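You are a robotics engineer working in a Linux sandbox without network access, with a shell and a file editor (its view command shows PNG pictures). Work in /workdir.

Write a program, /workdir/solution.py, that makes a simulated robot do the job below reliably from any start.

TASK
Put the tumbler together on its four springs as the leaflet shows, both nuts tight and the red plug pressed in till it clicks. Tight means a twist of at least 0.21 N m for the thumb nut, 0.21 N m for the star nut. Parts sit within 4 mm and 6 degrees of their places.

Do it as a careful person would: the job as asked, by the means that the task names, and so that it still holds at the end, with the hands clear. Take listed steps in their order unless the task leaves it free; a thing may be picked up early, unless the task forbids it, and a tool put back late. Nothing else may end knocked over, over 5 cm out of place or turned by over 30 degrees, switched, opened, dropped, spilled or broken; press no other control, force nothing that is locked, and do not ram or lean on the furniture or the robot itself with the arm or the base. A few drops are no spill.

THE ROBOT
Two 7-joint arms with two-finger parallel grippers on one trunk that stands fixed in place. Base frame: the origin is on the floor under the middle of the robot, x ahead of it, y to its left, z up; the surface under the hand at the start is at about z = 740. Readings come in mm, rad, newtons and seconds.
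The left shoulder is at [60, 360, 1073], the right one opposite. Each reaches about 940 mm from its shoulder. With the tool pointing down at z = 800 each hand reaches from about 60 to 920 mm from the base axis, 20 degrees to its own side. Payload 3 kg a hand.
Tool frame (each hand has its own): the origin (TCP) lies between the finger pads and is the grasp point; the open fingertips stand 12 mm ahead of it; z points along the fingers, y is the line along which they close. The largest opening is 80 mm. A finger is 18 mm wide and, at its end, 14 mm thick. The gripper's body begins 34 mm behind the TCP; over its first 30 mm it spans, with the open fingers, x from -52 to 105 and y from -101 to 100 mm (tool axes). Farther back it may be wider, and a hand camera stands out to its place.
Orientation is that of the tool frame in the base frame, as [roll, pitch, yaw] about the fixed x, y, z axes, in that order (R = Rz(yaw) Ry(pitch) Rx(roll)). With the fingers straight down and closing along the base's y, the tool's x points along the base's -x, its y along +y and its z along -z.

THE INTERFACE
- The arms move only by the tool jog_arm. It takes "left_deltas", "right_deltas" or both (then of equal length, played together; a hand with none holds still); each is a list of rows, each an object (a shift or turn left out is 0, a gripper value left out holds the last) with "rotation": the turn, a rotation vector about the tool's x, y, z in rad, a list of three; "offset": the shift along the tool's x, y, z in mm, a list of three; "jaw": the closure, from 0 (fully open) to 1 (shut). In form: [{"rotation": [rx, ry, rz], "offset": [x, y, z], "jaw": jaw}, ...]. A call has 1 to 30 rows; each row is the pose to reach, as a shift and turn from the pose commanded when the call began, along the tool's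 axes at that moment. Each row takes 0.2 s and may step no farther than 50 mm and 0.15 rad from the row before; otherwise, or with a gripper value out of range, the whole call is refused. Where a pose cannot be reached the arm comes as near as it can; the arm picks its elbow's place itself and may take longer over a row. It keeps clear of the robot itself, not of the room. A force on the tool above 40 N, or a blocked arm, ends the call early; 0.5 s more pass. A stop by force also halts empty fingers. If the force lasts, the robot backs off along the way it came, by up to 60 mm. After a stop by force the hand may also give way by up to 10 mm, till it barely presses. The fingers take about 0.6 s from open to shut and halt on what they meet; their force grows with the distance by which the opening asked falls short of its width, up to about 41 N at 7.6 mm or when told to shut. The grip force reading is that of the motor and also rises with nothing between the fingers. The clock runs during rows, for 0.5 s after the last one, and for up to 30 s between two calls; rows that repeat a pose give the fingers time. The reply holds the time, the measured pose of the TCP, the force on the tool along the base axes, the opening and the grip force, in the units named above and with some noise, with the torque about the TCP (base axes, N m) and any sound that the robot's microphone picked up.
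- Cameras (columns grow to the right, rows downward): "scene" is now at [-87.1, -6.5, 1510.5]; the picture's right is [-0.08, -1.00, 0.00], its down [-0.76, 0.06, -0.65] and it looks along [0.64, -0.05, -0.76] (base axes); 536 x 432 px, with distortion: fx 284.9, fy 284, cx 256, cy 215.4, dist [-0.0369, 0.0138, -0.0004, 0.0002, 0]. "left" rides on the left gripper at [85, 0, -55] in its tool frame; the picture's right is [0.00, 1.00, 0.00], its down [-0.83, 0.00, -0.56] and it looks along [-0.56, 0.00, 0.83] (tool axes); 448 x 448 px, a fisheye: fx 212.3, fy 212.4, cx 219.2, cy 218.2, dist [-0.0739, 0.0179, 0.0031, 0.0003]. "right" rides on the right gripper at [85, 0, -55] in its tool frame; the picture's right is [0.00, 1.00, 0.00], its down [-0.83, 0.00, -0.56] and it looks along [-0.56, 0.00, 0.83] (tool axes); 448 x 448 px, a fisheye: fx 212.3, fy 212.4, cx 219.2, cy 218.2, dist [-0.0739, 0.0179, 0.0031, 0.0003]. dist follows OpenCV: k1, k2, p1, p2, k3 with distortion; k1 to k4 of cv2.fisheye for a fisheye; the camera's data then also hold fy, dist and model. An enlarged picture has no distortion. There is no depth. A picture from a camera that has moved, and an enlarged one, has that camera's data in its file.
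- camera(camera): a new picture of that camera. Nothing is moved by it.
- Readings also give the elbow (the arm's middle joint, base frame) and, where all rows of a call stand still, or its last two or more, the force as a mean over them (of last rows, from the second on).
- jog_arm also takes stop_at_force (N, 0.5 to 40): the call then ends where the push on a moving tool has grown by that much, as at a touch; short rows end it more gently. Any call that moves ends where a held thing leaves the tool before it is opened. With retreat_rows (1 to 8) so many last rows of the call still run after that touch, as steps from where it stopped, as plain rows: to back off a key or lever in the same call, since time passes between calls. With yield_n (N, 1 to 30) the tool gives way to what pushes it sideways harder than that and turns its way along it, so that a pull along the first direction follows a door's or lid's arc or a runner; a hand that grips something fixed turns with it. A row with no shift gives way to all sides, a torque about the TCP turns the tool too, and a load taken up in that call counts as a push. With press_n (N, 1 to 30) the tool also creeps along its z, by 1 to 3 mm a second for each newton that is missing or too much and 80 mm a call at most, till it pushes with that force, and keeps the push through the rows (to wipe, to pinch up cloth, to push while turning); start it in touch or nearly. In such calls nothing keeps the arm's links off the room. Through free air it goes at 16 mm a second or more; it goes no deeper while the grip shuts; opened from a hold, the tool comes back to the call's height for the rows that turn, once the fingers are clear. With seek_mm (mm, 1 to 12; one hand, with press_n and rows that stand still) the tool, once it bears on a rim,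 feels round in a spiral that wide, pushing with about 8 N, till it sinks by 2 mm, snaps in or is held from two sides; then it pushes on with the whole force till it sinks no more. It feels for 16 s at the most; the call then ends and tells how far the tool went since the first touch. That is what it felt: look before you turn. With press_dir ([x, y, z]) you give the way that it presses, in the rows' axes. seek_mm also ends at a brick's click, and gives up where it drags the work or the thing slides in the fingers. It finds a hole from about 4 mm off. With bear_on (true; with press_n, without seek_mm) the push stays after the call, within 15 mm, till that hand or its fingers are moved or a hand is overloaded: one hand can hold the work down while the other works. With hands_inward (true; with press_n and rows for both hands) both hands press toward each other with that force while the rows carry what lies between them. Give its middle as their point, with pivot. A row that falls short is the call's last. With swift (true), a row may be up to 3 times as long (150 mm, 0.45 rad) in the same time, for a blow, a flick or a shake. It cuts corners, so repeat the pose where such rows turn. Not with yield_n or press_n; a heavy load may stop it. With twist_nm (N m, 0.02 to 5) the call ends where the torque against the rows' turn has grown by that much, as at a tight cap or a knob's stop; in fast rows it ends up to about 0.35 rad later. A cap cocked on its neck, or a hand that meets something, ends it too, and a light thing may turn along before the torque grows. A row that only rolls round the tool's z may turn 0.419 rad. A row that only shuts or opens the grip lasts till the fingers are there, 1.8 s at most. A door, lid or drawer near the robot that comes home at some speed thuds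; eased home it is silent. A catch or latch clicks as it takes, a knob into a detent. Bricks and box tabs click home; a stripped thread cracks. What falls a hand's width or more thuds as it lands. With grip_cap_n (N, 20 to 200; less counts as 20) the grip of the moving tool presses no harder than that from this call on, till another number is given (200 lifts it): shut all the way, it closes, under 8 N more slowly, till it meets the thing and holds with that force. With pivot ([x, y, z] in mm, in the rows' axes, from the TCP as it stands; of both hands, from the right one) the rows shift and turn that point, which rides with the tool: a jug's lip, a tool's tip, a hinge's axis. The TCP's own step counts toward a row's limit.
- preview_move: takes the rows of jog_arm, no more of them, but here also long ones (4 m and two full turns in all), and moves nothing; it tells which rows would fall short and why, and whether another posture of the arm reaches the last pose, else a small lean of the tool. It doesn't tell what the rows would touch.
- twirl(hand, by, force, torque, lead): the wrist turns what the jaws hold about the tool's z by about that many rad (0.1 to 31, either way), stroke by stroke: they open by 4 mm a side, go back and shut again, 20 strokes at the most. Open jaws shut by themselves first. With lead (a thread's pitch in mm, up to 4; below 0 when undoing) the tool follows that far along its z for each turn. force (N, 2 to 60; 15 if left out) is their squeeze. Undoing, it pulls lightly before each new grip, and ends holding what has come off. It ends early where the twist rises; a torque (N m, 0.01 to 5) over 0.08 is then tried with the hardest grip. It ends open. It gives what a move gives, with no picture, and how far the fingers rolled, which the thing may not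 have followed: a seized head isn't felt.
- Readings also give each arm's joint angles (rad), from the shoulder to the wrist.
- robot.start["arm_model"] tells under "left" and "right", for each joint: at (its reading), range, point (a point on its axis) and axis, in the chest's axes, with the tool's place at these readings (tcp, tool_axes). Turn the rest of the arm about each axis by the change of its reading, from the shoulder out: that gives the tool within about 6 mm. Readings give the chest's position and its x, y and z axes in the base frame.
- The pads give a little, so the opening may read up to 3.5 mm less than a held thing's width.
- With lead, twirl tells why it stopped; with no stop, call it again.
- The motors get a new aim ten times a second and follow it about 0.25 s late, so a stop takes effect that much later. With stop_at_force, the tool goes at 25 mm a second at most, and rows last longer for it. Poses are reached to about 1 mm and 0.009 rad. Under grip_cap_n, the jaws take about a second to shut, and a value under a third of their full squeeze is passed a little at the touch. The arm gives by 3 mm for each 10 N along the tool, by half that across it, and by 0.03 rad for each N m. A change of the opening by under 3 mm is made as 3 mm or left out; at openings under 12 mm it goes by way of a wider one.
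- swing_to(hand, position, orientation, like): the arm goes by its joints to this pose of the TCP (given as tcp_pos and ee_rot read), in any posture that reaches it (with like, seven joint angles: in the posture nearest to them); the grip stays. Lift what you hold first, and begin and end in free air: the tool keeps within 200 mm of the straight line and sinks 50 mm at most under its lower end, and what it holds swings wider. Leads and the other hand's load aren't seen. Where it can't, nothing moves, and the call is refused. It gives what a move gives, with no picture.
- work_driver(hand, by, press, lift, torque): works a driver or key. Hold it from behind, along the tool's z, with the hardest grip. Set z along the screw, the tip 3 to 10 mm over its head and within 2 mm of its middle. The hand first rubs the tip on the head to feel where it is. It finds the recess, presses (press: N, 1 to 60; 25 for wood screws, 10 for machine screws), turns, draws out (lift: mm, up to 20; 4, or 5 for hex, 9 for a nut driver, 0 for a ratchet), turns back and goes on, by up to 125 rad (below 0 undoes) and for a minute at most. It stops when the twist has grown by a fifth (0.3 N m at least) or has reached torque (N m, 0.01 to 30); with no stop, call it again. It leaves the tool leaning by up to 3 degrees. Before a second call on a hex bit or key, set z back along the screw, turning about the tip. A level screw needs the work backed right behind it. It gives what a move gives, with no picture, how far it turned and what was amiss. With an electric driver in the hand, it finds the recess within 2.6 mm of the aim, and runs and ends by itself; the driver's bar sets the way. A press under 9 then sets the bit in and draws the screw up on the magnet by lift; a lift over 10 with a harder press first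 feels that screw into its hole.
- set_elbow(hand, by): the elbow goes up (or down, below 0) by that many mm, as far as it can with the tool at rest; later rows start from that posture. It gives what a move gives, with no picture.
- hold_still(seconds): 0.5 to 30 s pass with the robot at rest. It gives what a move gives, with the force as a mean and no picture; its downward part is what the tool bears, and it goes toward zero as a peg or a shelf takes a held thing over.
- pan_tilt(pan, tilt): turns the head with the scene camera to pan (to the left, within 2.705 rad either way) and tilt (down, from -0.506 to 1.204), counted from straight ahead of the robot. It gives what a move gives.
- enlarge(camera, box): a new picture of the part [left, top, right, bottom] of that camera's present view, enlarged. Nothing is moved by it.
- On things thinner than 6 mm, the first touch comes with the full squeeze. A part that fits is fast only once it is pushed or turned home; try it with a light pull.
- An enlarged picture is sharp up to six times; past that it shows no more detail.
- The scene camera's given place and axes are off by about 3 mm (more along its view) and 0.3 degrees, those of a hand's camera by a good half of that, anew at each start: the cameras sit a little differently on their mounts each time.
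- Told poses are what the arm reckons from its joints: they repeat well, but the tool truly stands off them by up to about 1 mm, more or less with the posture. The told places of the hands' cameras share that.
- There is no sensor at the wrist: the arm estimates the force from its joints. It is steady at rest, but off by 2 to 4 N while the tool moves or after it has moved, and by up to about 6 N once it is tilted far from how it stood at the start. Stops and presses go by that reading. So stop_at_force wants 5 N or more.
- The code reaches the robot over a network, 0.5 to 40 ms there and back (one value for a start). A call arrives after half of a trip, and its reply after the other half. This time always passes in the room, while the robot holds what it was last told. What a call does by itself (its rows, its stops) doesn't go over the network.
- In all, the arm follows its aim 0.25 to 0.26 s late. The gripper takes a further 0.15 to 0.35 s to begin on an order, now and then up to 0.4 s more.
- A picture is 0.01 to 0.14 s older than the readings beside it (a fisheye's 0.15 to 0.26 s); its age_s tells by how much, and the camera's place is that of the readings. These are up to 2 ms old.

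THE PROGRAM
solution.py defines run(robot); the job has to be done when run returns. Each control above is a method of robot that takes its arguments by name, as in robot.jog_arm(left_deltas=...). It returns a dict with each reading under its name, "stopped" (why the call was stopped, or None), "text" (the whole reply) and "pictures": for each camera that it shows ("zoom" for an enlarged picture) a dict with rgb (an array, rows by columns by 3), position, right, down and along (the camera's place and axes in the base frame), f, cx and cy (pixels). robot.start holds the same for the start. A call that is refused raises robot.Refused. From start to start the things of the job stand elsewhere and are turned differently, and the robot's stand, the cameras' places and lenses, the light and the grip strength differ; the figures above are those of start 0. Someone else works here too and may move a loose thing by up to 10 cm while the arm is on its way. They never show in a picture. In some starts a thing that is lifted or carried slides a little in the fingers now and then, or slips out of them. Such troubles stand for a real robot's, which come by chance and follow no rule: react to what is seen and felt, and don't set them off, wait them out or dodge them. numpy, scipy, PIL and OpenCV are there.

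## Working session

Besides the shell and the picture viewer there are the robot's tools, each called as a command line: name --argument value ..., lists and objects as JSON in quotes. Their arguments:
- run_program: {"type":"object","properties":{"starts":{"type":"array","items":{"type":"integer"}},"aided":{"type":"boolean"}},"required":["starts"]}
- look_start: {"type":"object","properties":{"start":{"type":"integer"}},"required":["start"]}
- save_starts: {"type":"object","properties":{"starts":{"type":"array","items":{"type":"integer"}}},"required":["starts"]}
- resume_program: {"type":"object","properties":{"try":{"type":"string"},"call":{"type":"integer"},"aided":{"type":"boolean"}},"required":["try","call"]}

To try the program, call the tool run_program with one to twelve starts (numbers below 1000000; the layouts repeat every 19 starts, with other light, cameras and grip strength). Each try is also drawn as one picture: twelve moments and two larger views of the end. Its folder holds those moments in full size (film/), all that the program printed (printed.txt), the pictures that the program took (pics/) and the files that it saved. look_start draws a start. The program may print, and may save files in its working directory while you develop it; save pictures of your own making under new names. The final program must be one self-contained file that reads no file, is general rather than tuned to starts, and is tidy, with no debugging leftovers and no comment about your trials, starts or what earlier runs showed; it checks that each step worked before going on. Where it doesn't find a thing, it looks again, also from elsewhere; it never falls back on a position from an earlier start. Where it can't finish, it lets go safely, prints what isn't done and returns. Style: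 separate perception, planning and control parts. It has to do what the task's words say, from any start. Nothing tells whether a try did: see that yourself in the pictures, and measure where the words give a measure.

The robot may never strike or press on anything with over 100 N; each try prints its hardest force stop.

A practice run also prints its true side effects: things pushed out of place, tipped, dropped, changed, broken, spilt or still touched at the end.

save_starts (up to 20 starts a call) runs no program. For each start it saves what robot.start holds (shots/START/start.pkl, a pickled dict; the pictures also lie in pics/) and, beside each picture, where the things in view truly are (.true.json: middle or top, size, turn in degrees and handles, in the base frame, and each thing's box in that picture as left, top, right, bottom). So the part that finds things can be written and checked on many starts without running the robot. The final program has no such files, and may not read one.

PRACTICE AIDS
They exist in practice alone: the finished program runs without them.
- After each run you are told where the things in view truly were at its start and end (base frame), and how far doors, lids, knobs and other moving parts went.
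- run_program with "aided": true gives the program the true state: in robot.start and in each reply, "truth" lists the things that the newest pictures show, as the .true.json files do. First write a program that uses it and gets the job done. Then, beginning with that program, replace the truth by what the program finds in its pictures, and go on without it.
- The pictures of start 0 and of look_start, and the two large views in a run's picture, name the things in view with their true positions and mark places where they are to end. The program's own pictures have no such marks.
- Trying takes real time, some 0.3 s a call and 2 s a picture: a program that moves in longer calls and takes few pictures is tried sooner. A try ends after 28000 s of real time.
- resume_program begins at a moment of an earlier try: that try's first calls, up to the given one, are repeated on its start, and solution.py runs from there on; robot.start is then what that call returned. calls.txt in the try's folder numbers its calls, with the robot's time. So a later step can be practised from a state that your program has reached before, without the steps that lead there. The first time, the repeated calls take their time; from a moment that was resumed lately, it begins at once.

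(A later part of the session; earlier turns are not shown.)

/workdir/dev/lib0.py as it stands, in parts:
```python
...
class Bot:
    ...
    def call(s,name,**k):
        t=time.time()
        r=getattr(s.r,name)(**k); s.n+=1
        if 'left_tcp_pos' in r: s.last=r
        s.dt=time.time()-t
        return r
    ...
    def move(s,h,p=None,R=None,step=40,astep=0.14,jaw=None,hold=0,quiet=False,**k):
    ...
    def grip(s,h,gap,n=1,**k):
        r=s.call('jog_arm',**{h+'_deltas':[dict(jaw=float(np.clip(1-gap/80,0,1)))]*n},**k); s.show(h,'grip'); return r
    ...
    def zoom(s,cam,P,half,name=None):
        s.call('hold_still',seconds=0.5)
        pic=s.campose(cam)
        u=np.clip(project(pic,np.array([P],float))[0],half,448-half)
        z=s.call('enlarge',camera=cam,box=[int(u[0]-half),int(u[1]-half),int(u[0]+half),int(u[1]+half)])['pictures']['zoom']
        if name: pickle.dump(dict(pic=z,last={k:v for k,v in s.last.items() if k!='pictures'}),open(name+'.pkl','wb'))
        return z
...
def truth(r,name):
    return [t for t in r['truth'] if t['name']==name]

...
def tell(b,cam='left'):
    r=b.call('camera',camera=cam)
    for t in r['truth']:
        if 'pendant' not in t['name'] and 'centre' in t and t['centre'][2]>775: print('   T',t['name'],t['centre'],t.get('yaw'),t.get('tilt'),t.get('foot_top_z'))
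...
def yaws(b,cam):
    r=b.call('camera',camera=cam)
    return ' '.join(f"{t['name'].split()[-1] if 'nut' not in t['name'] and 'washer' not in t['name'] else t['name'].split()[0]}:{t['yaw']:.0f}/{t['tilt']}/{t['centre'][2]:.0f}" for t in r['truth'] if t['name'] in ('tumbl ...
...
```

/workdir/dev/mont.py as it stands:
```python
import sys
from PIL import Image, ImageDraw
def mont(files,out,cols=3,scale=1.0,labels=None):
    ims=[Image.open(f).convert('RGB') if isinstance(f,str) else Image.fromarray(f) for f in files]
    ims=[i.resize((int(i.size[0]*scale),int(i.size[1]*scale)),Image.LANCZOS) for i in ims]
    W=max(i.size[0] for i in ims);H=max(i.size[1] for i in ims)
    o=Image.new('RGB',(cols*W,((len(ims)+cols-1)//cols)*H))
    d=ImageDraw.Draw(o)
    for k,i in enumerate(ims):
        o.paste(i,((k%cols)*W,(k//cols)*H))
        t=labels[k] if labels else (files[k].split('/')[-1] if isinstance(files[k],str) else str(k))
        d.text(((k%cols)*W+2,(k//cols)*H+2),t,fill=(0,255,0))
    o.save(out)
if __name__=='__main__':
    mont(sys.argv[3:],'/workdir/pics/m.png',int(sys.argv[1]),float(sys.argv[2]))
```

View /workdir/pics/m.png

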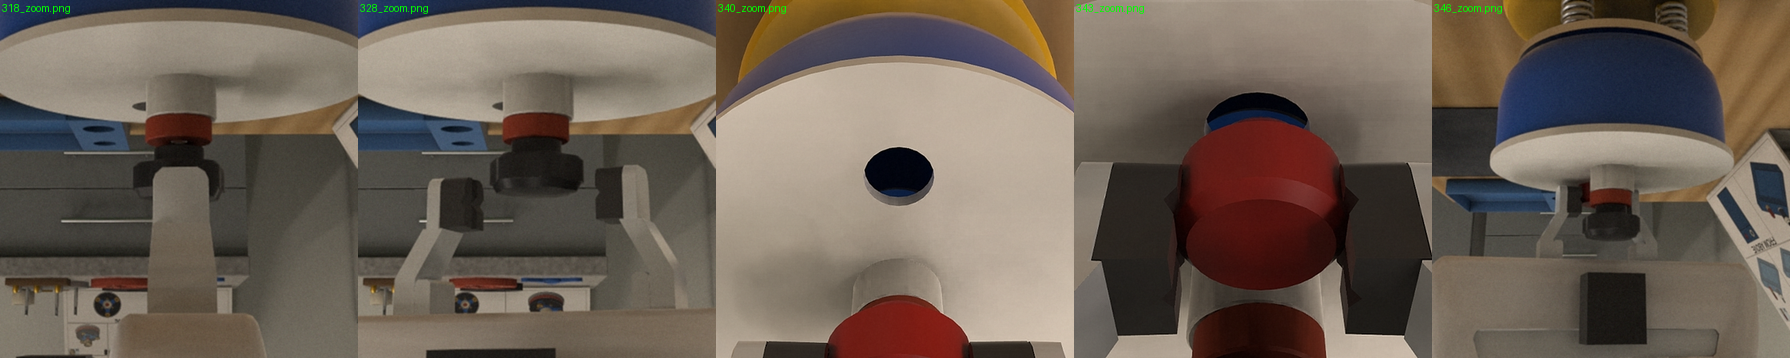

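```bash
cd /workdir; cat > dev/e11.py <<'EOF'
def run(robot):
    b=Bot(robot); h='right'
    C=np.array([539,-16.])
    p=b.cmd[h][0].copy()
    for i in range(8):
        r=b.move(h,p-[0,0,1.2*(i+1)],hold=1)
        print('   ',yaws(b,'left'),[t['centre'] for t in truth(b.call('camera',camera='right'),'filler plug')],{k:v for k,v in r.items() if k not in('text','truth','pictures') and not k.startswith(('left_','right_','chest','head'))})
        if r['stopped'] or r[h+'_force'][2]>30: break
    b.zoom('left',[*C,900],60)
    b.move(h,p)
    b.grip(h,40)
    b.move(h,p+[0,0,80])
    tell(b,h)
    b.zoom('left',[*C,900],60)
    b.zoom(h,[*p[:2],900],60)
EOF
cat dev/lib0.py dev/e11.py > solution.py
```

```text
(no output)
```

resume_program --try "012_start0" --call 300 --aided true

```text
start 0: the program ran to its end; ended at 598 s after 36 calls; force stops 0; side effects: none; picture: runs/013_start0/film.png
truly, at the start (base frame, mm): tumbler base middle [539.0, -16.0, 776.0], turned -107.0 degrees; coil spring middle [377.0, 72.0, 755.0], turned 113.0 degrees; coil spring middle [346.0, -108.0, 755.0], turned 156.0 degrees; coil spring middle [669.0, -228.0, 755.0], turned 125.0 degrees; coil spring middle [641.0, -326.0, 755.0], turned -132.0 degrees; shaker plate middle [708.0, 69.0, 796.0], turned -100.0 degrees; tumbler bowl middle [555.0, 165.0, 770.0], turned -90.0 degrees; clamp washer middle [664.0, -106.0, 744.0], turned -64.0 degrees; tumbler lid middle [559.0, -217.0, 751.0], turned 179.0 degrees; rubber washer middle [730.0, -86.0, 744.0], turned -168.0 degrees; thumb nut middle [671.0, -166.0, 747.0], turned 42.0 degrees; star nut middle [768.0, -335.0, 749.0], turned -111.0 degrees; filler plug middle [405.0, -178.0, 749.0], turned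 134.0 degrees; gold fan pendant middle [577.0, 325.0, 770.0], turned -90.0 degrees; black fan pendant middle [541.0, 325.0, 770.0], turned -90.0 degrees; copper fan pendant middle [613.0, 325.0, 770.0], turned -90.0 degrees
truly, at the end (base frame, mm): tumbler base middle [539.0, -16.0, 776.0], turned -107.0 degrees; coil spring middle [576.0, 4.0, 815.0], turned 160.0 degrees; coil spring middle [519.0, 21.0, 815.0], turned 124.0 degrees; shaker plate middle [538.0, -16.0, 877.0], turned -107.0 degrees; tumbler bowl middle [538.0, -16.0, 865.0], turned -89.0 degrees; tumbler lid middle [539.0, -15.0, 901.0], turned -105.0 degrees; rubber washer middle [538.0, -16.0, 917.0], turned -155.0 degrees; star nut middle [538.0, -16.0, 930.0], turned 133.0 degrees; filler plug middle [529.0, -54.0, 902.0], turned -149.0 degrees; black fan pendant middle [541.0, 325.0, 770.0], turned -90.0 degrees; copper fan pendant middle [505.0, 325.0, 770.0], turned -90.0 degrees; gold fan pendant middle [577.0, 325.0, 770.0], turned -90.0 degrees; copper fan pendant middle [613.0, 325.0, 770.0], turned -90.0 degrees; black fan pendant middle [649.0, 325.0, 770.0], turned -90.0 degrees; gold fan pendant middle [685.0, 325.0, 770.0], turned -90.0 degrees; eye nut middle [750.0, 295.0, 764.0], turned -90.0 degrees
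002  0.   ] F=[-2.4, -4.6, 15.6] T=[0.06, -0.02, -0.05] gap=23.0 gf=40.5  dt=3.1
    base:-107/0/776 plate:-107/0/877 bowl:-88/0/865 lid:-104/0/901 rubber:-155/0/917 star:133/0/930 [[530.0, -54.0, 903.0]] {'stopped': None, 'clock': 588.7, "right joints allow a turn about the tool's z of": [2.793, -3.665]}
#16 move right t=589.7 p=[529.8 -53.2 913.8] err=[0.4 0.8 6.7] [ 0.001 -0.004  0.   ] F=[-0.9, -2.8, 17.2] T=[0.05, -0.09, -0.07] gap=23.0 gf=41.2  dt=2.2
    base:-107/0/776 plate:-107/0/877 bowl:-88/0/865 lid:-104/0/901 rubber:-155/0/917 star:133/0/930 [[530.0, -54.0, 903.0]] {'stopped': None, 'clock': 589.7, "right joints allow a turn about the tool's z of": [2.793, -3.665]}
#19 move right t=590.7 p=[529.8 -53.2 913.7] err=[0.4 0.8 7.8] [ 0.001 -0.005  0.   ] F=[-1.0, -3.2, 19.5] T=[0.05, -0.09, -0.05] gap=23.0 gf=41.2  dt=3.0
    base:-107/0/776 plate:-107/0/877 bowl:-88/0/865 lid:-104/0/901 rubber:-155/0/917 star:133/0/930 [[530.0, -54.0, 903.0]] {'stopped': None, 'clock': 590.7, "right joints allow a turn about the tool's z of": [2.793, -3.665]}
#22 move right t=591.7 p=[529.5 -53.8 913.1] err=[0.1 0.2 8.4] [ 0.001 -0.002  0.   ] F=[-4.7, -5.8, 21.2] T=[0.07, 0.0, 0.06] gap=23.0 gf=40.9 heard: snap dt=3.2
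    base:-107/0/776 plate:-107/0/877 bowl:-88/0/865 lid:-104/0/901 rubber:-155/0/917 star:133/0/930 [[529.0, -54.0, 902.0]] {'stopped': None, 'clock': 591.7, "right joints allow a turn about the tool's z of": [2.793, -3.665], 'heard': 'snap'}
#28 move right t=593.5 p=[529.  -53.5 913.1] err=[-0.4  0.5 -1.2] [ 0.001  0.002 -0.   ] F=[0.3, -0.1, -1.1] T=[0.06, 0.02, 0.0] gap=23.0 gf=41.0  dt=2.4
#29 grip right t=594.6 p=[529.  -53.5 914.2] err=[-0.4  0.5 -0.1] [ 0.001  0.002 -0.   ] F=[0.3, -0.2, -0.2] T=[0.01, -0.13, 0.03] gap=40.3 gf=0.0  dt=2.1
#30 move right t=595.6 p=[529.9 -53.8 993.7] err=[ 0.5  0.2 -0.6] [ 0.002  0.002 -0.   ] F=[0.5, -2.4, 0.5] T=[0.13, 0.04, -0.15] gap=40.3 gf=0.1  dt=0.9
   T tumbler base [539.0, -16.0, 776.0] -107.0 0 [740.0, 813.0]
   T coil spring [576.0, 4.0, 815.0] 160.0 0 [800.0, 830.0]
   T coil spring [519.0, 21.0, 815.0] 124.0 0 [800.0, 830.0]
   T shaker plate [538.0, -16.0, 877.0] -107.0 0 [821.0, 933.0]
   T tumbler bowl [538.0, -16.0, 865.0] -89.0 0 [835.0, 895.0]
   T tumbler lid [539.0, -15.0, 901.0] -105.0 0 [890.0, 913.0]
   T rubber washer [538.0, -16.0, 917.0] -155.0 0 [913.0, 921.0]
   T star nut [538.0, -16.0, 930.0] 133.0 0 [921.0, 940.0]
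   T filler plug [529.0, -54.0, 902.0] -149.0 0 [893.0, 911.0]
```

```bash
cd /workdir; d=$(ls -d runs/* | tail -1); sed 's/ T=\[[^]]*\]//' $d/printed.txt | cut -c1-320; tail -1 $d/calls.txt; python3 dev/mont.py 5 0.8 $d/pics/*zoom.png
```

```text
#1 move right t=584.8 p=[529.5 -54.  914.2] err=[0.1 0.  1.1] [0. 0. 0.] F=[0.8, -1.4, 3.3] gap=23.0 gf=41.0  dt=2.3
    base:-107/0/776 plate:-107/0/877 bowl:-89/0/865 lid:-105/0/901 rubber:-155/0/917 star:133/0/930 [[529.0, -54.0, 903.0]] {'stopped': None, 'clock': 584.8, "right joints allow a turn about the tool's z of": [2.618, -3.665]}
#4 move right t=585.8 p=[529.7 -53.9 914.2] err=[0.3 0.1 2.3] [0. 0. 0.] F=[0.2, -1.9, 5.7] gap=23.0 gf=40.9  dt=3.1
    base:-107/0/776 plate:-107/0/877 bowl:-89/0/865 lid:-105/0/901 rubber:-155/0/917 star:133/0/930 [[529.0, -54.0, 903.0]] {'stopped': None, 'clock': 585.8, "right joints allow a turn about the tool's z of": [2.793, -3.665]}
#7 move right t=586.8 p=[529.9 -53.6 914.2] err=[0.5 0.4 3.5] [-0.    -0.002  0.   ] F=[-0.3, -2.3, 8.2] gap=23.0 gf=41.2  dt=3.0
    base:-107/0/776 plate:-107/0/877 bowl:-89/0/865 lid:-104/0/901 rubber:-155/0/917 star:133/0/930 [[530.0, -54.0, 903.0]] {'stopped': None, 'clock': 586.8, "right joints allow a turn about the tool's z of": [2.793, -3.665]}
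#10 move right t=587.8 p=[529.8 -53.3 913.9] err=[0.4 0.7 4.4] [-0.001 -0.004  0.   ] F=[0.3, -3.5, 12.9] gap=23.0 gf=41.5  dt=3.1
    base:-107/0/776 plate:-107/0/877 bowl:-89/0/865 lid:-104/0/901 rubber:-155/0/917 star:133/0/930 [[530.0, -54.0, 903.0]] {'stopped': None, 'clock': 587.8, "right joints allow a turn about the tool's z of": [2.793, -3.665]}
#13 move right t=588.7 p=[529.9 -53.1 913.8] err=[0.5 0.9 5.5] [-0.    -0.002  0.   ] F=[-2.4, -4.6, 15.6] gap=23.0 gf=40.5  dt=3.1
    base:-107/0/776 plate:-107/0/877 bowl:-88/0/865 lid:-104/0/901 rubber:-155/0/917 star:133/0/930 [[530.0, -54.0, 903.0]] {'stopped': None, 'clock': 588.7, "right joints allow a turn about the tool's z of": [2.793, -3.665]}
#16 move right t=589.7 p=[529.8 -53.2 913.8] err=[0.4 0.8 6.7] [ 0.001 -0.004  0.   ] F=[-0.9, -2.8, 17.2] gap=23.0 gf=41.2  dt=2.2
    base:-107/0/776 plate:-107/0/877 bowl:-88/0/865 lid:-104/0/901 rubber:-155/0/917 star:133/0/930 [[530.0, -54.0, 903.0]] {'stopped': None, 'clock': 589.7, "right joints allow a turn about the tool's z of": [2.793, -3.665]}
#19 move right t=590.7 p=[529.8 -53.2 913.7] err=[0.4 0.8 7.8] [ 0.001 -0.005  0.   ] F=[-1.0, -3.2, 19.5] gap=23.0 gf=41.2  dt=3.0
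    base:-107/0/776 plate:-107/0/877 bowl:-88/0/865 lid:-104/0/901 rubber:-155/0/917 star:133/0/930 [[530.0, -54.0, 903.0]] {'stopped': None, 'clock': 590.7, "right joints allow a turn about the tool's z of": [2.793, -3.665]}
#22 move right t=591.7 p=[529.5 -53.8 913.1] err=[0.1 0.2 8.4] [ 0.001 -0.002  0.   ] F=[-4.7, -5.8, 21.2] gap=23.0 gf=40.9 heard: snap dt=3.2
    base:-107/0/776 plate:-107/0/877 bowl:-88/0/865 lid:-104/0/901 rubber:-155/0/917 star:133/0/930 [[529.0, -54.0, 902.0]] {'stopped': None, 'clock': 591.7, "right joints allow a turn about the tool's z of": [2.793, -3.665], 'heard': 'snap'}
#28 move right t=593.5 p=[529.  -53.5 913.1] err=[-0.4  0.5 -1.2] [ 0.001  0.002 -0.   ] F=[0.3, -0.1, -1.1] gap=23.0 gf=41.0  dt=2.4
#29 grip right t=594.6 p=[529.  -53.5 914.2] err=[-0.4  0.5 -0.1] [ 0.001  0.002 -0.   ] F=[0.3, -0.2, -0.2] gap=40.3 gf=0.0  dt=2.1
#30 move right t=595.6 p=[529.9 -53.8 993.7] err=[ 0.5  0.2 -0.6] [ 0.002  0.002 -0.   ] F=[0.5, -2.4, 0.5] gap=40.3 gf=0.1  dt=0.9
   T tumbler base [539.0, -16.0, 776.0] -107.0 0 [740.0, 813.0]
   T coil spring [576.0, 4.0, 815.0] 160.0 0 [800.0, 830.0]
   T coil spring [519.0, 21.0, 815.0] 124.0 0 [800.0, 830.0]
   T shaker plate [538.0, -16.0, 877.0] -107.0 0 [821.0, 933.0]
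   T tumbler bowl [538.0, -16.0, 865.0] -89.0 0 [835.0, 895.0]
   T tumbler lid [539.0, -15.0, 901.0] -105.0 0 [890.0, 913.0]
   T rubber washer [538.0, -16.0, 917.0] -155.0 0 [913.0, 921.0]
   T star nut [538.0, -16.0, 930.0] 133.0 0 [921.0, 940.0]
   T filler plug [529.0, -54.0, 902.0] -149.0 0 [893.0, 911.0]
336 597.7 s enlarge
```

View /workdir/pics/m.png

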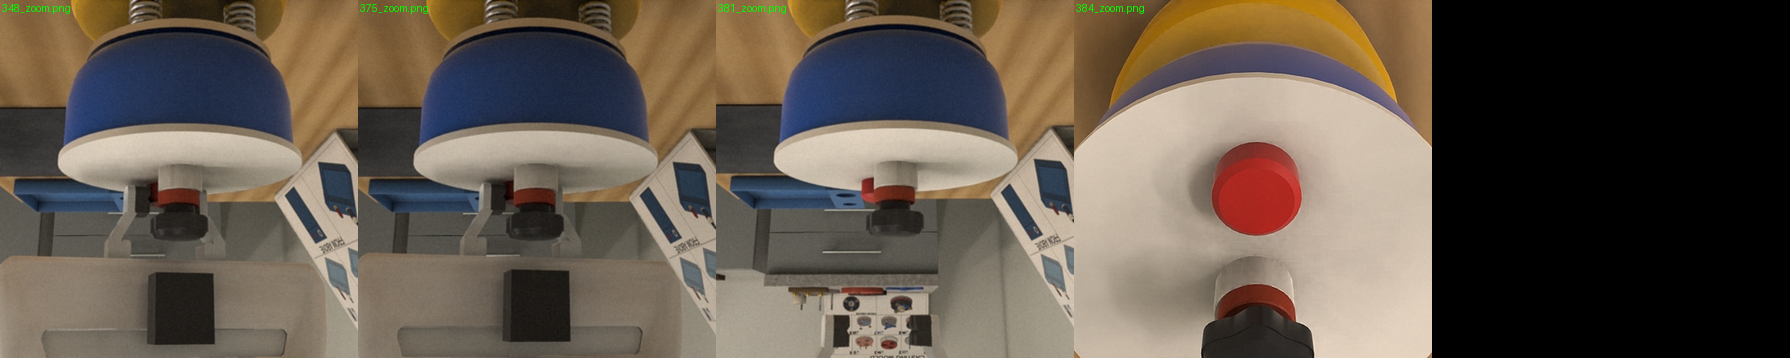

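```bash
cd /workdir && ls && ls dev runs shots shots/0 shots/0/pics && cat dev/lib0.py && cat dev/mont.py dev/rect.py
```

```text
dev
pics
runs
shots
solution.py
start0
dev:
e1.py
e10.py
e11.py
e2.py
e3.py
e4.py
e5.py
e6.py
e7.py
e8.py
e9.py
lib0.py
mont.py
rect.py

runs:
002_start0
003_start0
004_start0
005_start0
006_start0
007_start0
008_start0
009_start0
010_start0
011_start0
012_start0
013_start0

shots:
0
1
10
11
12
13
14
15
16
17
18
2
3
4
5
6
7
8
9

shots/0:
pics
start.pkl

shots/0/pics:
000_left.json
000_left.png
000_left.true.json
000_right.json
000_right.png
000_right.true.json
000_scene.json
000_scene.png
000_scene.true.json
import numpy as np, pickle, time
from scipy.spatial.transform import Rotation as Rot
def down(yaw=0.0):
    """fingers down; yaw 0: camera on the robot's side, closing along y"""
    return Rot.from_euler('z',yaw).as_matrix()@np.diag([-1.,1,-1])
class Bot:
    def __init__(s,robot):
        s.r=robot; s.last=robot.start; s.cmd={}
        for h in('left','right'): s.sync(h)
        s.n=0; s.lenient=False; s.lens=dict(robot.start.get('pictures',{}))
    def sync(s,h): s.cmd[h]=s.pose(h)
    def pose(s,h): return np.array(s.last[h+'_tcp_pos'],float),Rot.from_euler('xyz',s.last[h+'_ee_rot']).as_matrix()
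    def call(s,name,**k):
        t=time.time()
        r=getattr(s.r,name)(**k); s.n+=1
        if 'left_tcp_pos' in r: s.last=r
        s.dt=time.time()-t
        return r
    def rows(s,h,p,R,step=40,astep=0.14,jaw=None,n=None):
        p0,R0=s.cmd[h]
        d=R0.T@(p-p0); rv=Rot.from_matrix(R0.T@R).as_rotvec()
        n=n or max(1,int(np.ceil(max(np.linalg.norm(d)/step,np.linalg.norm(rv)/astep))))
        rows=[dict(offset=(d*(i+1)/n).tolist(),rotation=(rv*(i+1)/n).tolist()) for i in range(n)]
        if jaw is not None:
            for r in rows: r['jaw']=jaw
        return rows
    def move(s,h,p=None,R=None,step=40,astep=0.14,jaw=None,hold=0,quiet=False,**k):
        p=s.cmd[h][0] if p is None else np.array(p,float); R=s.cmd[h][1] if R is None else R
        while True:
            rows=s.rows(h,p,R,step,astep,jaw)
            last=len(rows)+hold<=30
            rows=rows+[rows[-1]]*hold if last else rows[:20]
            r=s.call('jog_arm',**{h+'_deltas':rows},**k)
            p0,R0=s.cmd[h]
            s.cmd[h]=(p0+R0@np.array(rows[-1]['offset']),R0@Rot.from_rotvec(rows[-1]['rotation']).as_matrix())
            if 'out of reach' in r['text']:
                s.show(h,'SHORT'); s.sync(h)
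                if not s.lenient: raise RuntimeError('short')
                break
            if r['stopped'] or 'press_n' in k or 'yield_n' in k: s.sync(h); break
            if last: break
        if not quiet: s.show(h,'move')
        return r
    def grip(s,h,gap,n=1,**k):
        r=s.call('jog_arm',**{h+'_deltas':[dict(jaw=float(np.clip(1-gap/80,0,1)))]*n},**k); s.show(h,'grip'); return r
    def show(s,h,tag=''):
        r=s.last; p,R=s.pose(h)
        e=Rot.from_matrix(R@s.cmd[h][1].T).as_rotvec()
        print(f"#{s.n} {tag} {h} t={r['clock']:.1f} p={np.round(p,1)} err={np.round(p-s.cmd[h][0],1)} {np.round(e,3)} F={r[h+'_force']} T={r[h+'_torque']} gap={r[h+'_finger_gap']} gf={r[h+'_grip_force']} {extra(r)} dt={s.dt:.1f}")
    def campose(s,h):
        p,R=s.pose(h)
        if h not in s.lens: s.lens[h]=s.call('camera',camera=h)['pictures'][h]
        return dict(position=p+R@np.array([85,0,-55.]),right=R@np.array([0,1.,0]),down=R@np.array([-.8272,0,-.562]),along=R@np.array([-.562,0,.8272]),**{k:s.lens[h][k] for k in('f','fy','cx','cy','dist','model')})
    def zoom(s,cam,P,half,name=None):
        s.call('hold_still',seconds=0.5)
        pic=s.campose(cam)
        u=np.clip(project(pic,np.array([P],float))[0],half,448-half)
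        z=s.call('enlarge',camera=cam,box=[int(u[0]-half),int(u[1]-half),int(u[0]+half),int(u[1]+half)])['pictures']['zoom']
        if name: pickle.dump(dict(pic=z,last={k:v for k,v in s.last.items() if k!='pictures'}),open(name+'.pkl','wb'))
        return z
def extra(r):
    keys=('clock','left_','right_','chest','head','left joints','right joints','stops so far')
    return ' | '.join(l for l in r['text'].split('\n') if l and not l.startswith(keys)).replace("the force on the tool changed by as much as was asked; the commanded pose now lies on the row's line, as far along as the tool got","TOUCH")
def project(pic,P):
    d=np.asarray(P,float)-pic['position']
    x,y,z=d@np.array(pic['right']),d@np.array(pic['down']),d@np.array(pic['along'])
    m=pic.get('model'); fy=pic.get('fy',pic['f'])
    if m=='fisheye':
        r=np.hypot(x,y)+1e-9; t=np.arctan2(r,z); k=pic['dist']
        td=t*(1+k[0]*t**2+k[1]*t**4+k[2]*t**6+k[3]*t**8); a,b=td*x/r,td*y/r
    else:
        a,b=x/z,y/z
        if m:
            k1,k2,p1,p2,k3=pic['dist']; r2=a*a+b*b; g=1+k1*r2+k2*r2**2+k3*r2**3
            a,b=a*g+2*p1*a*b+p2*(r2+2*a*a),b*g+p1*(r2+2*b*b)+2*p2*a*b
    return np.stack([pic['f']*a+pic['cx'],fy*b+pic['cy']],-1)
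def truth(r,name):
    return [t for t in r['truth'] if t['name']==name]

def tilted(yaw,tilt):
    return down(yaw)@Rot.from_euler('y',-tilt).as_matrix()
def fine(b,h,p,R=None,tol=0.6):
    R=b.cmd[h][1] if R is None else R
    p=np.array(p,float)
    b.move(h,p,R,hold=1)
    e=p-b.pose(h)[0]
    if np.linalg.norm(e[:2])>tol:
        b.move(h,b.cmd[h][0]+0.7*e,R,hold=1); b.cmd[h]=(p,R)
def TT(b,name,cam='scene'):
    r=b.call('camera',camera=cam)
    t=truth(r,name); print('  truth',name,[(x['centre'],x['yaw'],x['tilt'],x['foot_top_z']) for x in t]); return t
def tell(b,cam='left'):
    r=b.call('camera',camera=cam)
    for t in r['truth']:
        if 'pendant' not in t['name'] and 'centre' in t and t['centre'][2]>775: print('   T',t['name'],t['centre'],t.get('yaw'),t.get('tilt'),t.get('foot_top_z'))
def watch(b,h,S,dist=220,yaw=None,elev=0.0):
    yaw=(-np.pi/2 if h=='left' else np.pi/2) if yaw is None else yaw
    R=tilted(yaw,np.radians(50)-elev)
    d=np.array([np.cos(yaw)*np.cos(elev),np.sin(yaw)*np.cos(elev),-np.sin(elev)])
    b.move(h,np.array(S)-d*dist-R@np.array([85,0,-55.]),R)
def yaws(b,cam):
    r=b.call('camera',camera=cam)
    return ' '.join(f"{t['name'].split()[-1] if 'nut' not in t['name'] and 'washer' not in t['name'] else t['name'].split()[0]}:{t['yaw']:.0f}/{t['tilt']}/{t['centre'][2]:.0f}" for t in r['truth'] if t['name'] in ('tumbler base','shaker plate','tumbler bowl','thumb nut','clamp washer','star nut','tumbler lid','rubber washer') and (t['centre'][2]>775))
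def roll(b,h,a,n=1,hold=2,**k):
    rows=[dict(rotation=[0,0,a*(i+1)/n]) for i in range(n)]
    r=b.call('jog_arm',**{h+'_deltas':rows+[rows[-1]]*hold},**k); b.sync(h); return r
import sys
from PIL import Image, ImageDraw
def mont(files,out,cols=3,scale=1.0,labels=None):
    ims=[Image.open(f).convert('RGB') if isinstance(f,str) else Image.fromarray(f) for f in files]
    ims=[i.resize((int(i.size[0]*scale),int(i.size[1]*scale)),Image.LANCZOS) for i in ims]
    W=max(i.size[0] for i in ims);H=max(i.size[1] for i in ims)
    o=Image.new('RGB',(cols*W,((len(ims)+cols-1)//cols)*H))
    d=ImageDraw.Draw(o)
    for k,i in enumerate(ims):
        o.paste(i,((k%cols)*W,(k//cols)*H))
        t=labels[k] if labels else (files[k].split('/')[-1] if isinstance(files[k],str) else str(k))
        d.text(((k%cols)*W+2,(k//cols)*H+2),t,fill=(0,255,0))
    o.save(out)
if __name__=='__main__':
    mont(sys.argv[3:],'/workdir/pics/m.png',int(sys.argv[1]),float(sys.argv[2]))
import pickle,sys,numpy as np,cv2
sys.path.insert(0,'/workdir/dev')
from lib0 import project
from mont import mont
def rect(pic,O,ex,ey,xr,yr,s=8,grid=10):
    xs=np.arange(xr[0],xr[1],1/s); ys=np.arange(yr[1],yr[0],-1/s)
    X,Y=np.meshgrid(xs,ys)
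    P=np.array(O,float)+X[...,None]*np.array(ex,float)+Y[...,None]*np.array(ey,float)
    u=project(pic,P).astype(np.float32)
    im=cv2.remap(np.ascontiguousarray(pic['rgb']),u[...,0],u[...,1],cv2.INTER_CUBIC)
    if grid:
        ov=im.copy()
        for x in range(int(np.ceil(xr[0]/grid))*grid,int(xr[1]),grid):
            c=int(round((x-xr[0])*s)); cv2.line(ov,(c,0),(c,im.shape[0]),(0,255,0),1); cv2.putText(im,str(x),(c+2,im.shape[0]-4),0,0.4,(255,255,0))
        for y in range(int(np.ceil(yr[0]/grid))*grid,int(yr[1]),grid):
            c=int(round((yr[1]-y)*s)); cv2.line(ov,(0,c),(im.shape[1],c),(0,255,0),1); cv2.putText(im,str(y),(2,c-2),0,0.4,(255,255,0))
        im=cv2.addWeighted(im,.7,ov,.3,0)
    return im
```

```bash
cd /workdir && cat shots/0/pics/000_scene.true.json | head -c 6000; echo; python3 -c "
import pickle
s=pickle.load(open('shots/0/start.pkl','rb'))
for k,v in s.items():
    if k=='pictures': print(k,{c:{a:(b if a!='rgb' else b.shape) for a,b in p.items()} for c,p in v.items()})
    else: print(k,str(v)[:3000])
"
```

```text
{"time_s": 0.0, "things": [{"name": "tumbler base", "centre": [539.0, -16.0, 776.0], "size": [140.0, 140.0, 73.0], "yaw": -107.0, "tilt": 0, "foot_top_z": [740.0, 813.0], "box": [221, 197, 263, 238]}, {"name": "coil spring", "centre": [377.0, 72.0, 755.0], "size": [20.0, 20.0, 30.0], "yaw": 113.0, "tilt": 0, "foot_top_z": [740.0, 770.0], "box": [212, 257, 220, 267]}, {"name": "coil spring", "centre": [346.0, -108.0, 755.0], "size": [20.0, 20.0, 30.0], "yaw": 156.0, "tilt": 0, "foot_top_z": [740.0, 770.0], "box": [272, 261, 279, 272]}, {"name": "coil spring", "centre": [669.0, -228.0, 755.0], "size": [20.0, 20.0, 30.0], "yaw": 125.0, "tilt": 0, "foot_top_z": [740.0, 770.0], "box": [294, 186, 300, 194]}, {"name": "coil spring",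 "centre": [641.0, -326.0, 755.0], "size": [20.0, 20.0, 30.0], "yaw": -132.0, "tilt": 0, "foot_top_z": [740.0, 770.0], "box": [320, 189, 327, 198]}, {"name": "shaker plate", "centre": [708.0, 69.0, 796.0], "size": [116.0, 116.0, 112.0], "yaw": -100.0, "tilt": 0, "foot_top_z": [740.0, 852.0], "box": [202, 167, 233, 199]}, {"name": "tumbler bowl", "centre": [555.0, 165.0, 770.0], "size": [137.0, 137.0, 60.0], "yaw": -90.0, "tilt": 0, "foot_top_z": [740.0, 800.0], "box": [166, 196, 209, 235]}, {"name": "clamp washer", "centre": [664.0, -106.0, 744.0], "size": [32.0, 32.0, 9.0], "yaw": -64.0, "tilt": 0, "foot_top_z": [740.0, 749.0], "box": [260, 191, 269, 198]}, {"name": "tumbler lid", "centre": [559.0, -217.0, 751.0], "size": [141.0, 141.0, 23.0], "yaw": 179.0, "tilt": 0, "foot_top_z": [740.0, 763.0], "box": [278, 198, 319, 229]}, {"name": "rubber washer", "centre": [730.0, -86.0, 744.0], "size": [24.0, 24.0, 8.0], "yaw": -168.0, "tilt": 0, "foot_top_z": [740.0, 748.0], "box": [254, 180, 260, 186]}, {"name": "thumb nut", "centre": [671.0, -166.0, 747.0], "size": [30.0, 30.0, 14.0], "yaw": 42.0, "tilt": 0, "foot_top_z": [740.0, 754.0], "box": [276, 187, 284, 195]}, {"name": "star nut", "centre": [768.0, -335.0, 749.0], "size": [32.0, 32.0, 19.0], "yaw": -111.0, "tilt": 0, "foot_top_z": [740.0, 759.0], "box": [314, 168, 323, 175]}, {"name": "filler plug", "centre": [405.0, -178.0, 749.0], "size": [25.0, 25.0, 18.0], "yaw": 134.0, "tilt": 0, "foot_top_z": [740.0, 758.0], "box": [291, 245, 300, 254]}, {"name": "gold fan pendant", "centre": [577.0, 325.0, 770.0], "size": [50.0, 3.0, 49.0], "yaw": -90.0, "tilt": 0, "foot_top_z": [746.0, 795.0], "box": [134, 209, 150, 217]}, {"name": "black fan pendant", "centre": [541.0, 325.0, 770.0], "size": [50.0, 3.0, 49.0], "yaw": -90.0, "tilt":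 0, "foot_top_z": [746.0, 795.0], "box": [132, 218, 148, 226]}, {"name": "copper fan pendant", "centre": [613.0, 325.0, 770.0], "size": [50.0, 3.0, 49.0], "yaw": -90.0, "tilt": 0, "foot_top_z": [746.0, 795.0], "box": [136, 202, 151, 209]}]}
stopped None
text clock: 0.0
left_tcp_pos: [572.5, 199.8, 1016.8]
left_ee_rot: [3.142, 0.0, -3.141]
left_force: [0.0, 0.0, 0.0]
left_torque: [0.0, 0.0, 0.0]
left_finger_gap: 80.0
left_grip_force: 0.0
left_joint angles: [0.211, 0.03, 0.093, 2.182, -0.003, 0.932, 0.305]
left_elbow: [148.1, 333.0, 1387.1]
right_tcp_pos: [553.3, -313.6, 1043.4]
right_ee_rot: [-3.142, 0.0, 3.142]
right_force: [0.0, 0.0, 0.0]
right_torque: [0.0, 0.0, 0.0]
right_finger_gap: 80.0
right_grip_force: 0.0
right_joint angles: [0.037, -0.124, 0.056, 2.288, 0.009, 0.977, 0.087]
right_elbow: [103.0, -354.0, 1396.9]
chest position: [0.1, 0.0, 1073.1]
chest axes: [[1.0, 0.0, 0.0], [0.0, 1.0, 0.0], [0.0, 0.0, 1.0]]
head pan, tilt: [-0.084, 0.867]
clock 0.0
left_tcp_pos [572.5, 199.8, 1016.8]
left_ee_rot [3.142, 0.0, -3.141]
left_force [0.0, 0.0, 0.0]
left_torque [0.0, 0.0, 0.0]
left_finger_gap 80.0
left_grip_force 0.0
left_joint angles [0.211, 0.03, 0.093, 2.182, -0.003, 0.932, 0.305]
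left_elbow [148.1, 333.0, 1387.1]
right_tcp_pos [553.3, -313.6, 1043.4]
right_ee_rot [-3.142, 0.0, 3.142]
right_force [0.0, 0.0, 0.0]
right_torque [0.0, 0.0, 0.0]
right_finger_gap 80.0
right_grip_force 0.0
right_joint angles [0.037, -0.124, 0.056, 2.288, 0.009, 0.977, 0.087]
right_elbow [103.0, -354.0, 1396.9]
chest position [0.1, 0.0, 1073.1]
chest axes [[1.0, 0.0, 0.0], [0.0, 1.0, 0.0], [0.0, 0.0, 1.0]]
head pan, tilt [-0.084, 0.867]
pictures {'scene': {'position': array([ -87.1,   -6.5, 1510.5]), 'right': array([-0.084 , -0.9965,  0.    ]), 'down': array([-0.7604,  0.0641, -0.6463]), 'along': array([ 0.644 , -0.0543, -0.7631]), 'f': 284.9, 'cx': 256.0, 'cy': 215.4, 'fy': 284.0, 'dist': array([-0.0369,  0.0138, -0.0004,  0.0002,  0.    ]), 'model': 'radial', 'age_s': 0.016, 'rgb': (432, 536, 3)}, 'right': {'position': array([ 467.5, -313.3, 1097.9]), 'right': array([-1.3e-03,  1.0e+00,  2.0e-04]), 'down': array([0.8269, 0.0009, 0.5623]), 'along': array([ 0.5623,  0.0009, -0.8269]), 'f': 212.3, 'cx': 219.2, 'cy': 218.2, 'fy': 212.4, 'dist': array([-0.0739,  0.0179,  0.0031,  0.0003]), 'model': 'fisheye', 'age_s': 0.248, 'rgb': (448, 448, 3)}, 'left': {'position': array([ 487.8,  199.6, 1071.8]), 'right': array([-6.e-04,  1.e+00,  3.e-04]), 'down': array([8.272e-01, 3.000e-04, 5.620e-01]), 'along': array([ 5.620e-01,  6.000e-04, -8.272e-01]), 'f': 212.3, 'cx': 219.2, 'cy': 218.2, 'fy': 212.4, 'dist': array([-0.0739,  0.0179,  0.0031,  0.0003]), 'model': 'fisheye', 'age_s': 0.176, 'rgb': (448, 448, 3)}}
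arm_model {'left': {'at': [0.21188, 0.0288, 0.0918, 2.18114, -0.00297, 0.93183, 0.30526], 'range': [[-2.86234, 2.86234], [-1.72788, 1.72788], [-2.86234, 2.86234], [0.10472, 3.03687], [-2.86234, 2.86234], [-0.57596, 3.12414], [-3.64774, 2.07694]], 'point': [[60.0, 360.0, 0.0], [60.0, 360.0, 0.0], [68.9, 358.1, 315.9], [147.6, 333.4, 313.5], [488.5, 226.2, 150.7], [488.5, 226.2, 150.7], [572.5, 199.7, 43.7]], 'axis': [[0.0, 0.0, -1.0], [0.2102, 0.9776, 0.0], [-0.0282, 0.0061, -0.9996], [0.2989, 0.9543, -0.0026], [-0.7655, 0.2414, 0.5965], [0.3006, 0.9538, -0.0003], [0.0001, 0.0002, 1.0]], 'slides': [False, False, False, False, False, False, False], 'tcp': [572.5, 199.7, -56.3], 'tool_axes': [[-1.0, 0.0, 0.0001], [0.0, 1.0, -0.0002], [-0.0001, -0.0002, -1.0]]}, 'right': {'at': [0.03613, -0.12305, 0.05655, 2.2876, 0.0082, 0.97651, 0.08727], 'range': [[-2.86234, 2.86234], [-1.72788, 1.72788], [-2.86234, 2.86234], [0.10472, 3.03687], [-2.86234, 2.86234], [-0.57596, 3.12414], [-3.64774, 2.07694]], 'point': [[60.0, -360.0, 0.0], [60.0, -360.0, 0.0], [21.2, -361.4, 313.6], [102.8, -353.8, 323.7], [465.7, -321.3, 177.2], [465.7, -321.3, 177.2], [553.4, -313.6, 70.2]], 'axis': [[0.0, 0.0, 1.0], [-0.0361, 0.9993, 0.0], [-0.1227, -0.0044, 0.9924], [-0.0921, 0.9957, -0.0069], [0.8256, 0.0724, -0.5596], [-0.0875, 0.9962, -0.0002], [0.0004, -0.0002, -1.0]], 'slides': [False, False, False, False, False, False, False], 'tcp': [553.5, -313.6, -29.8], 'tool_axes': [[-1.0, -0.0004, -0.0004], [-0.0004, 1.0, -0.0002], [0.0004, -0.0002, -1.0]]}}
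```

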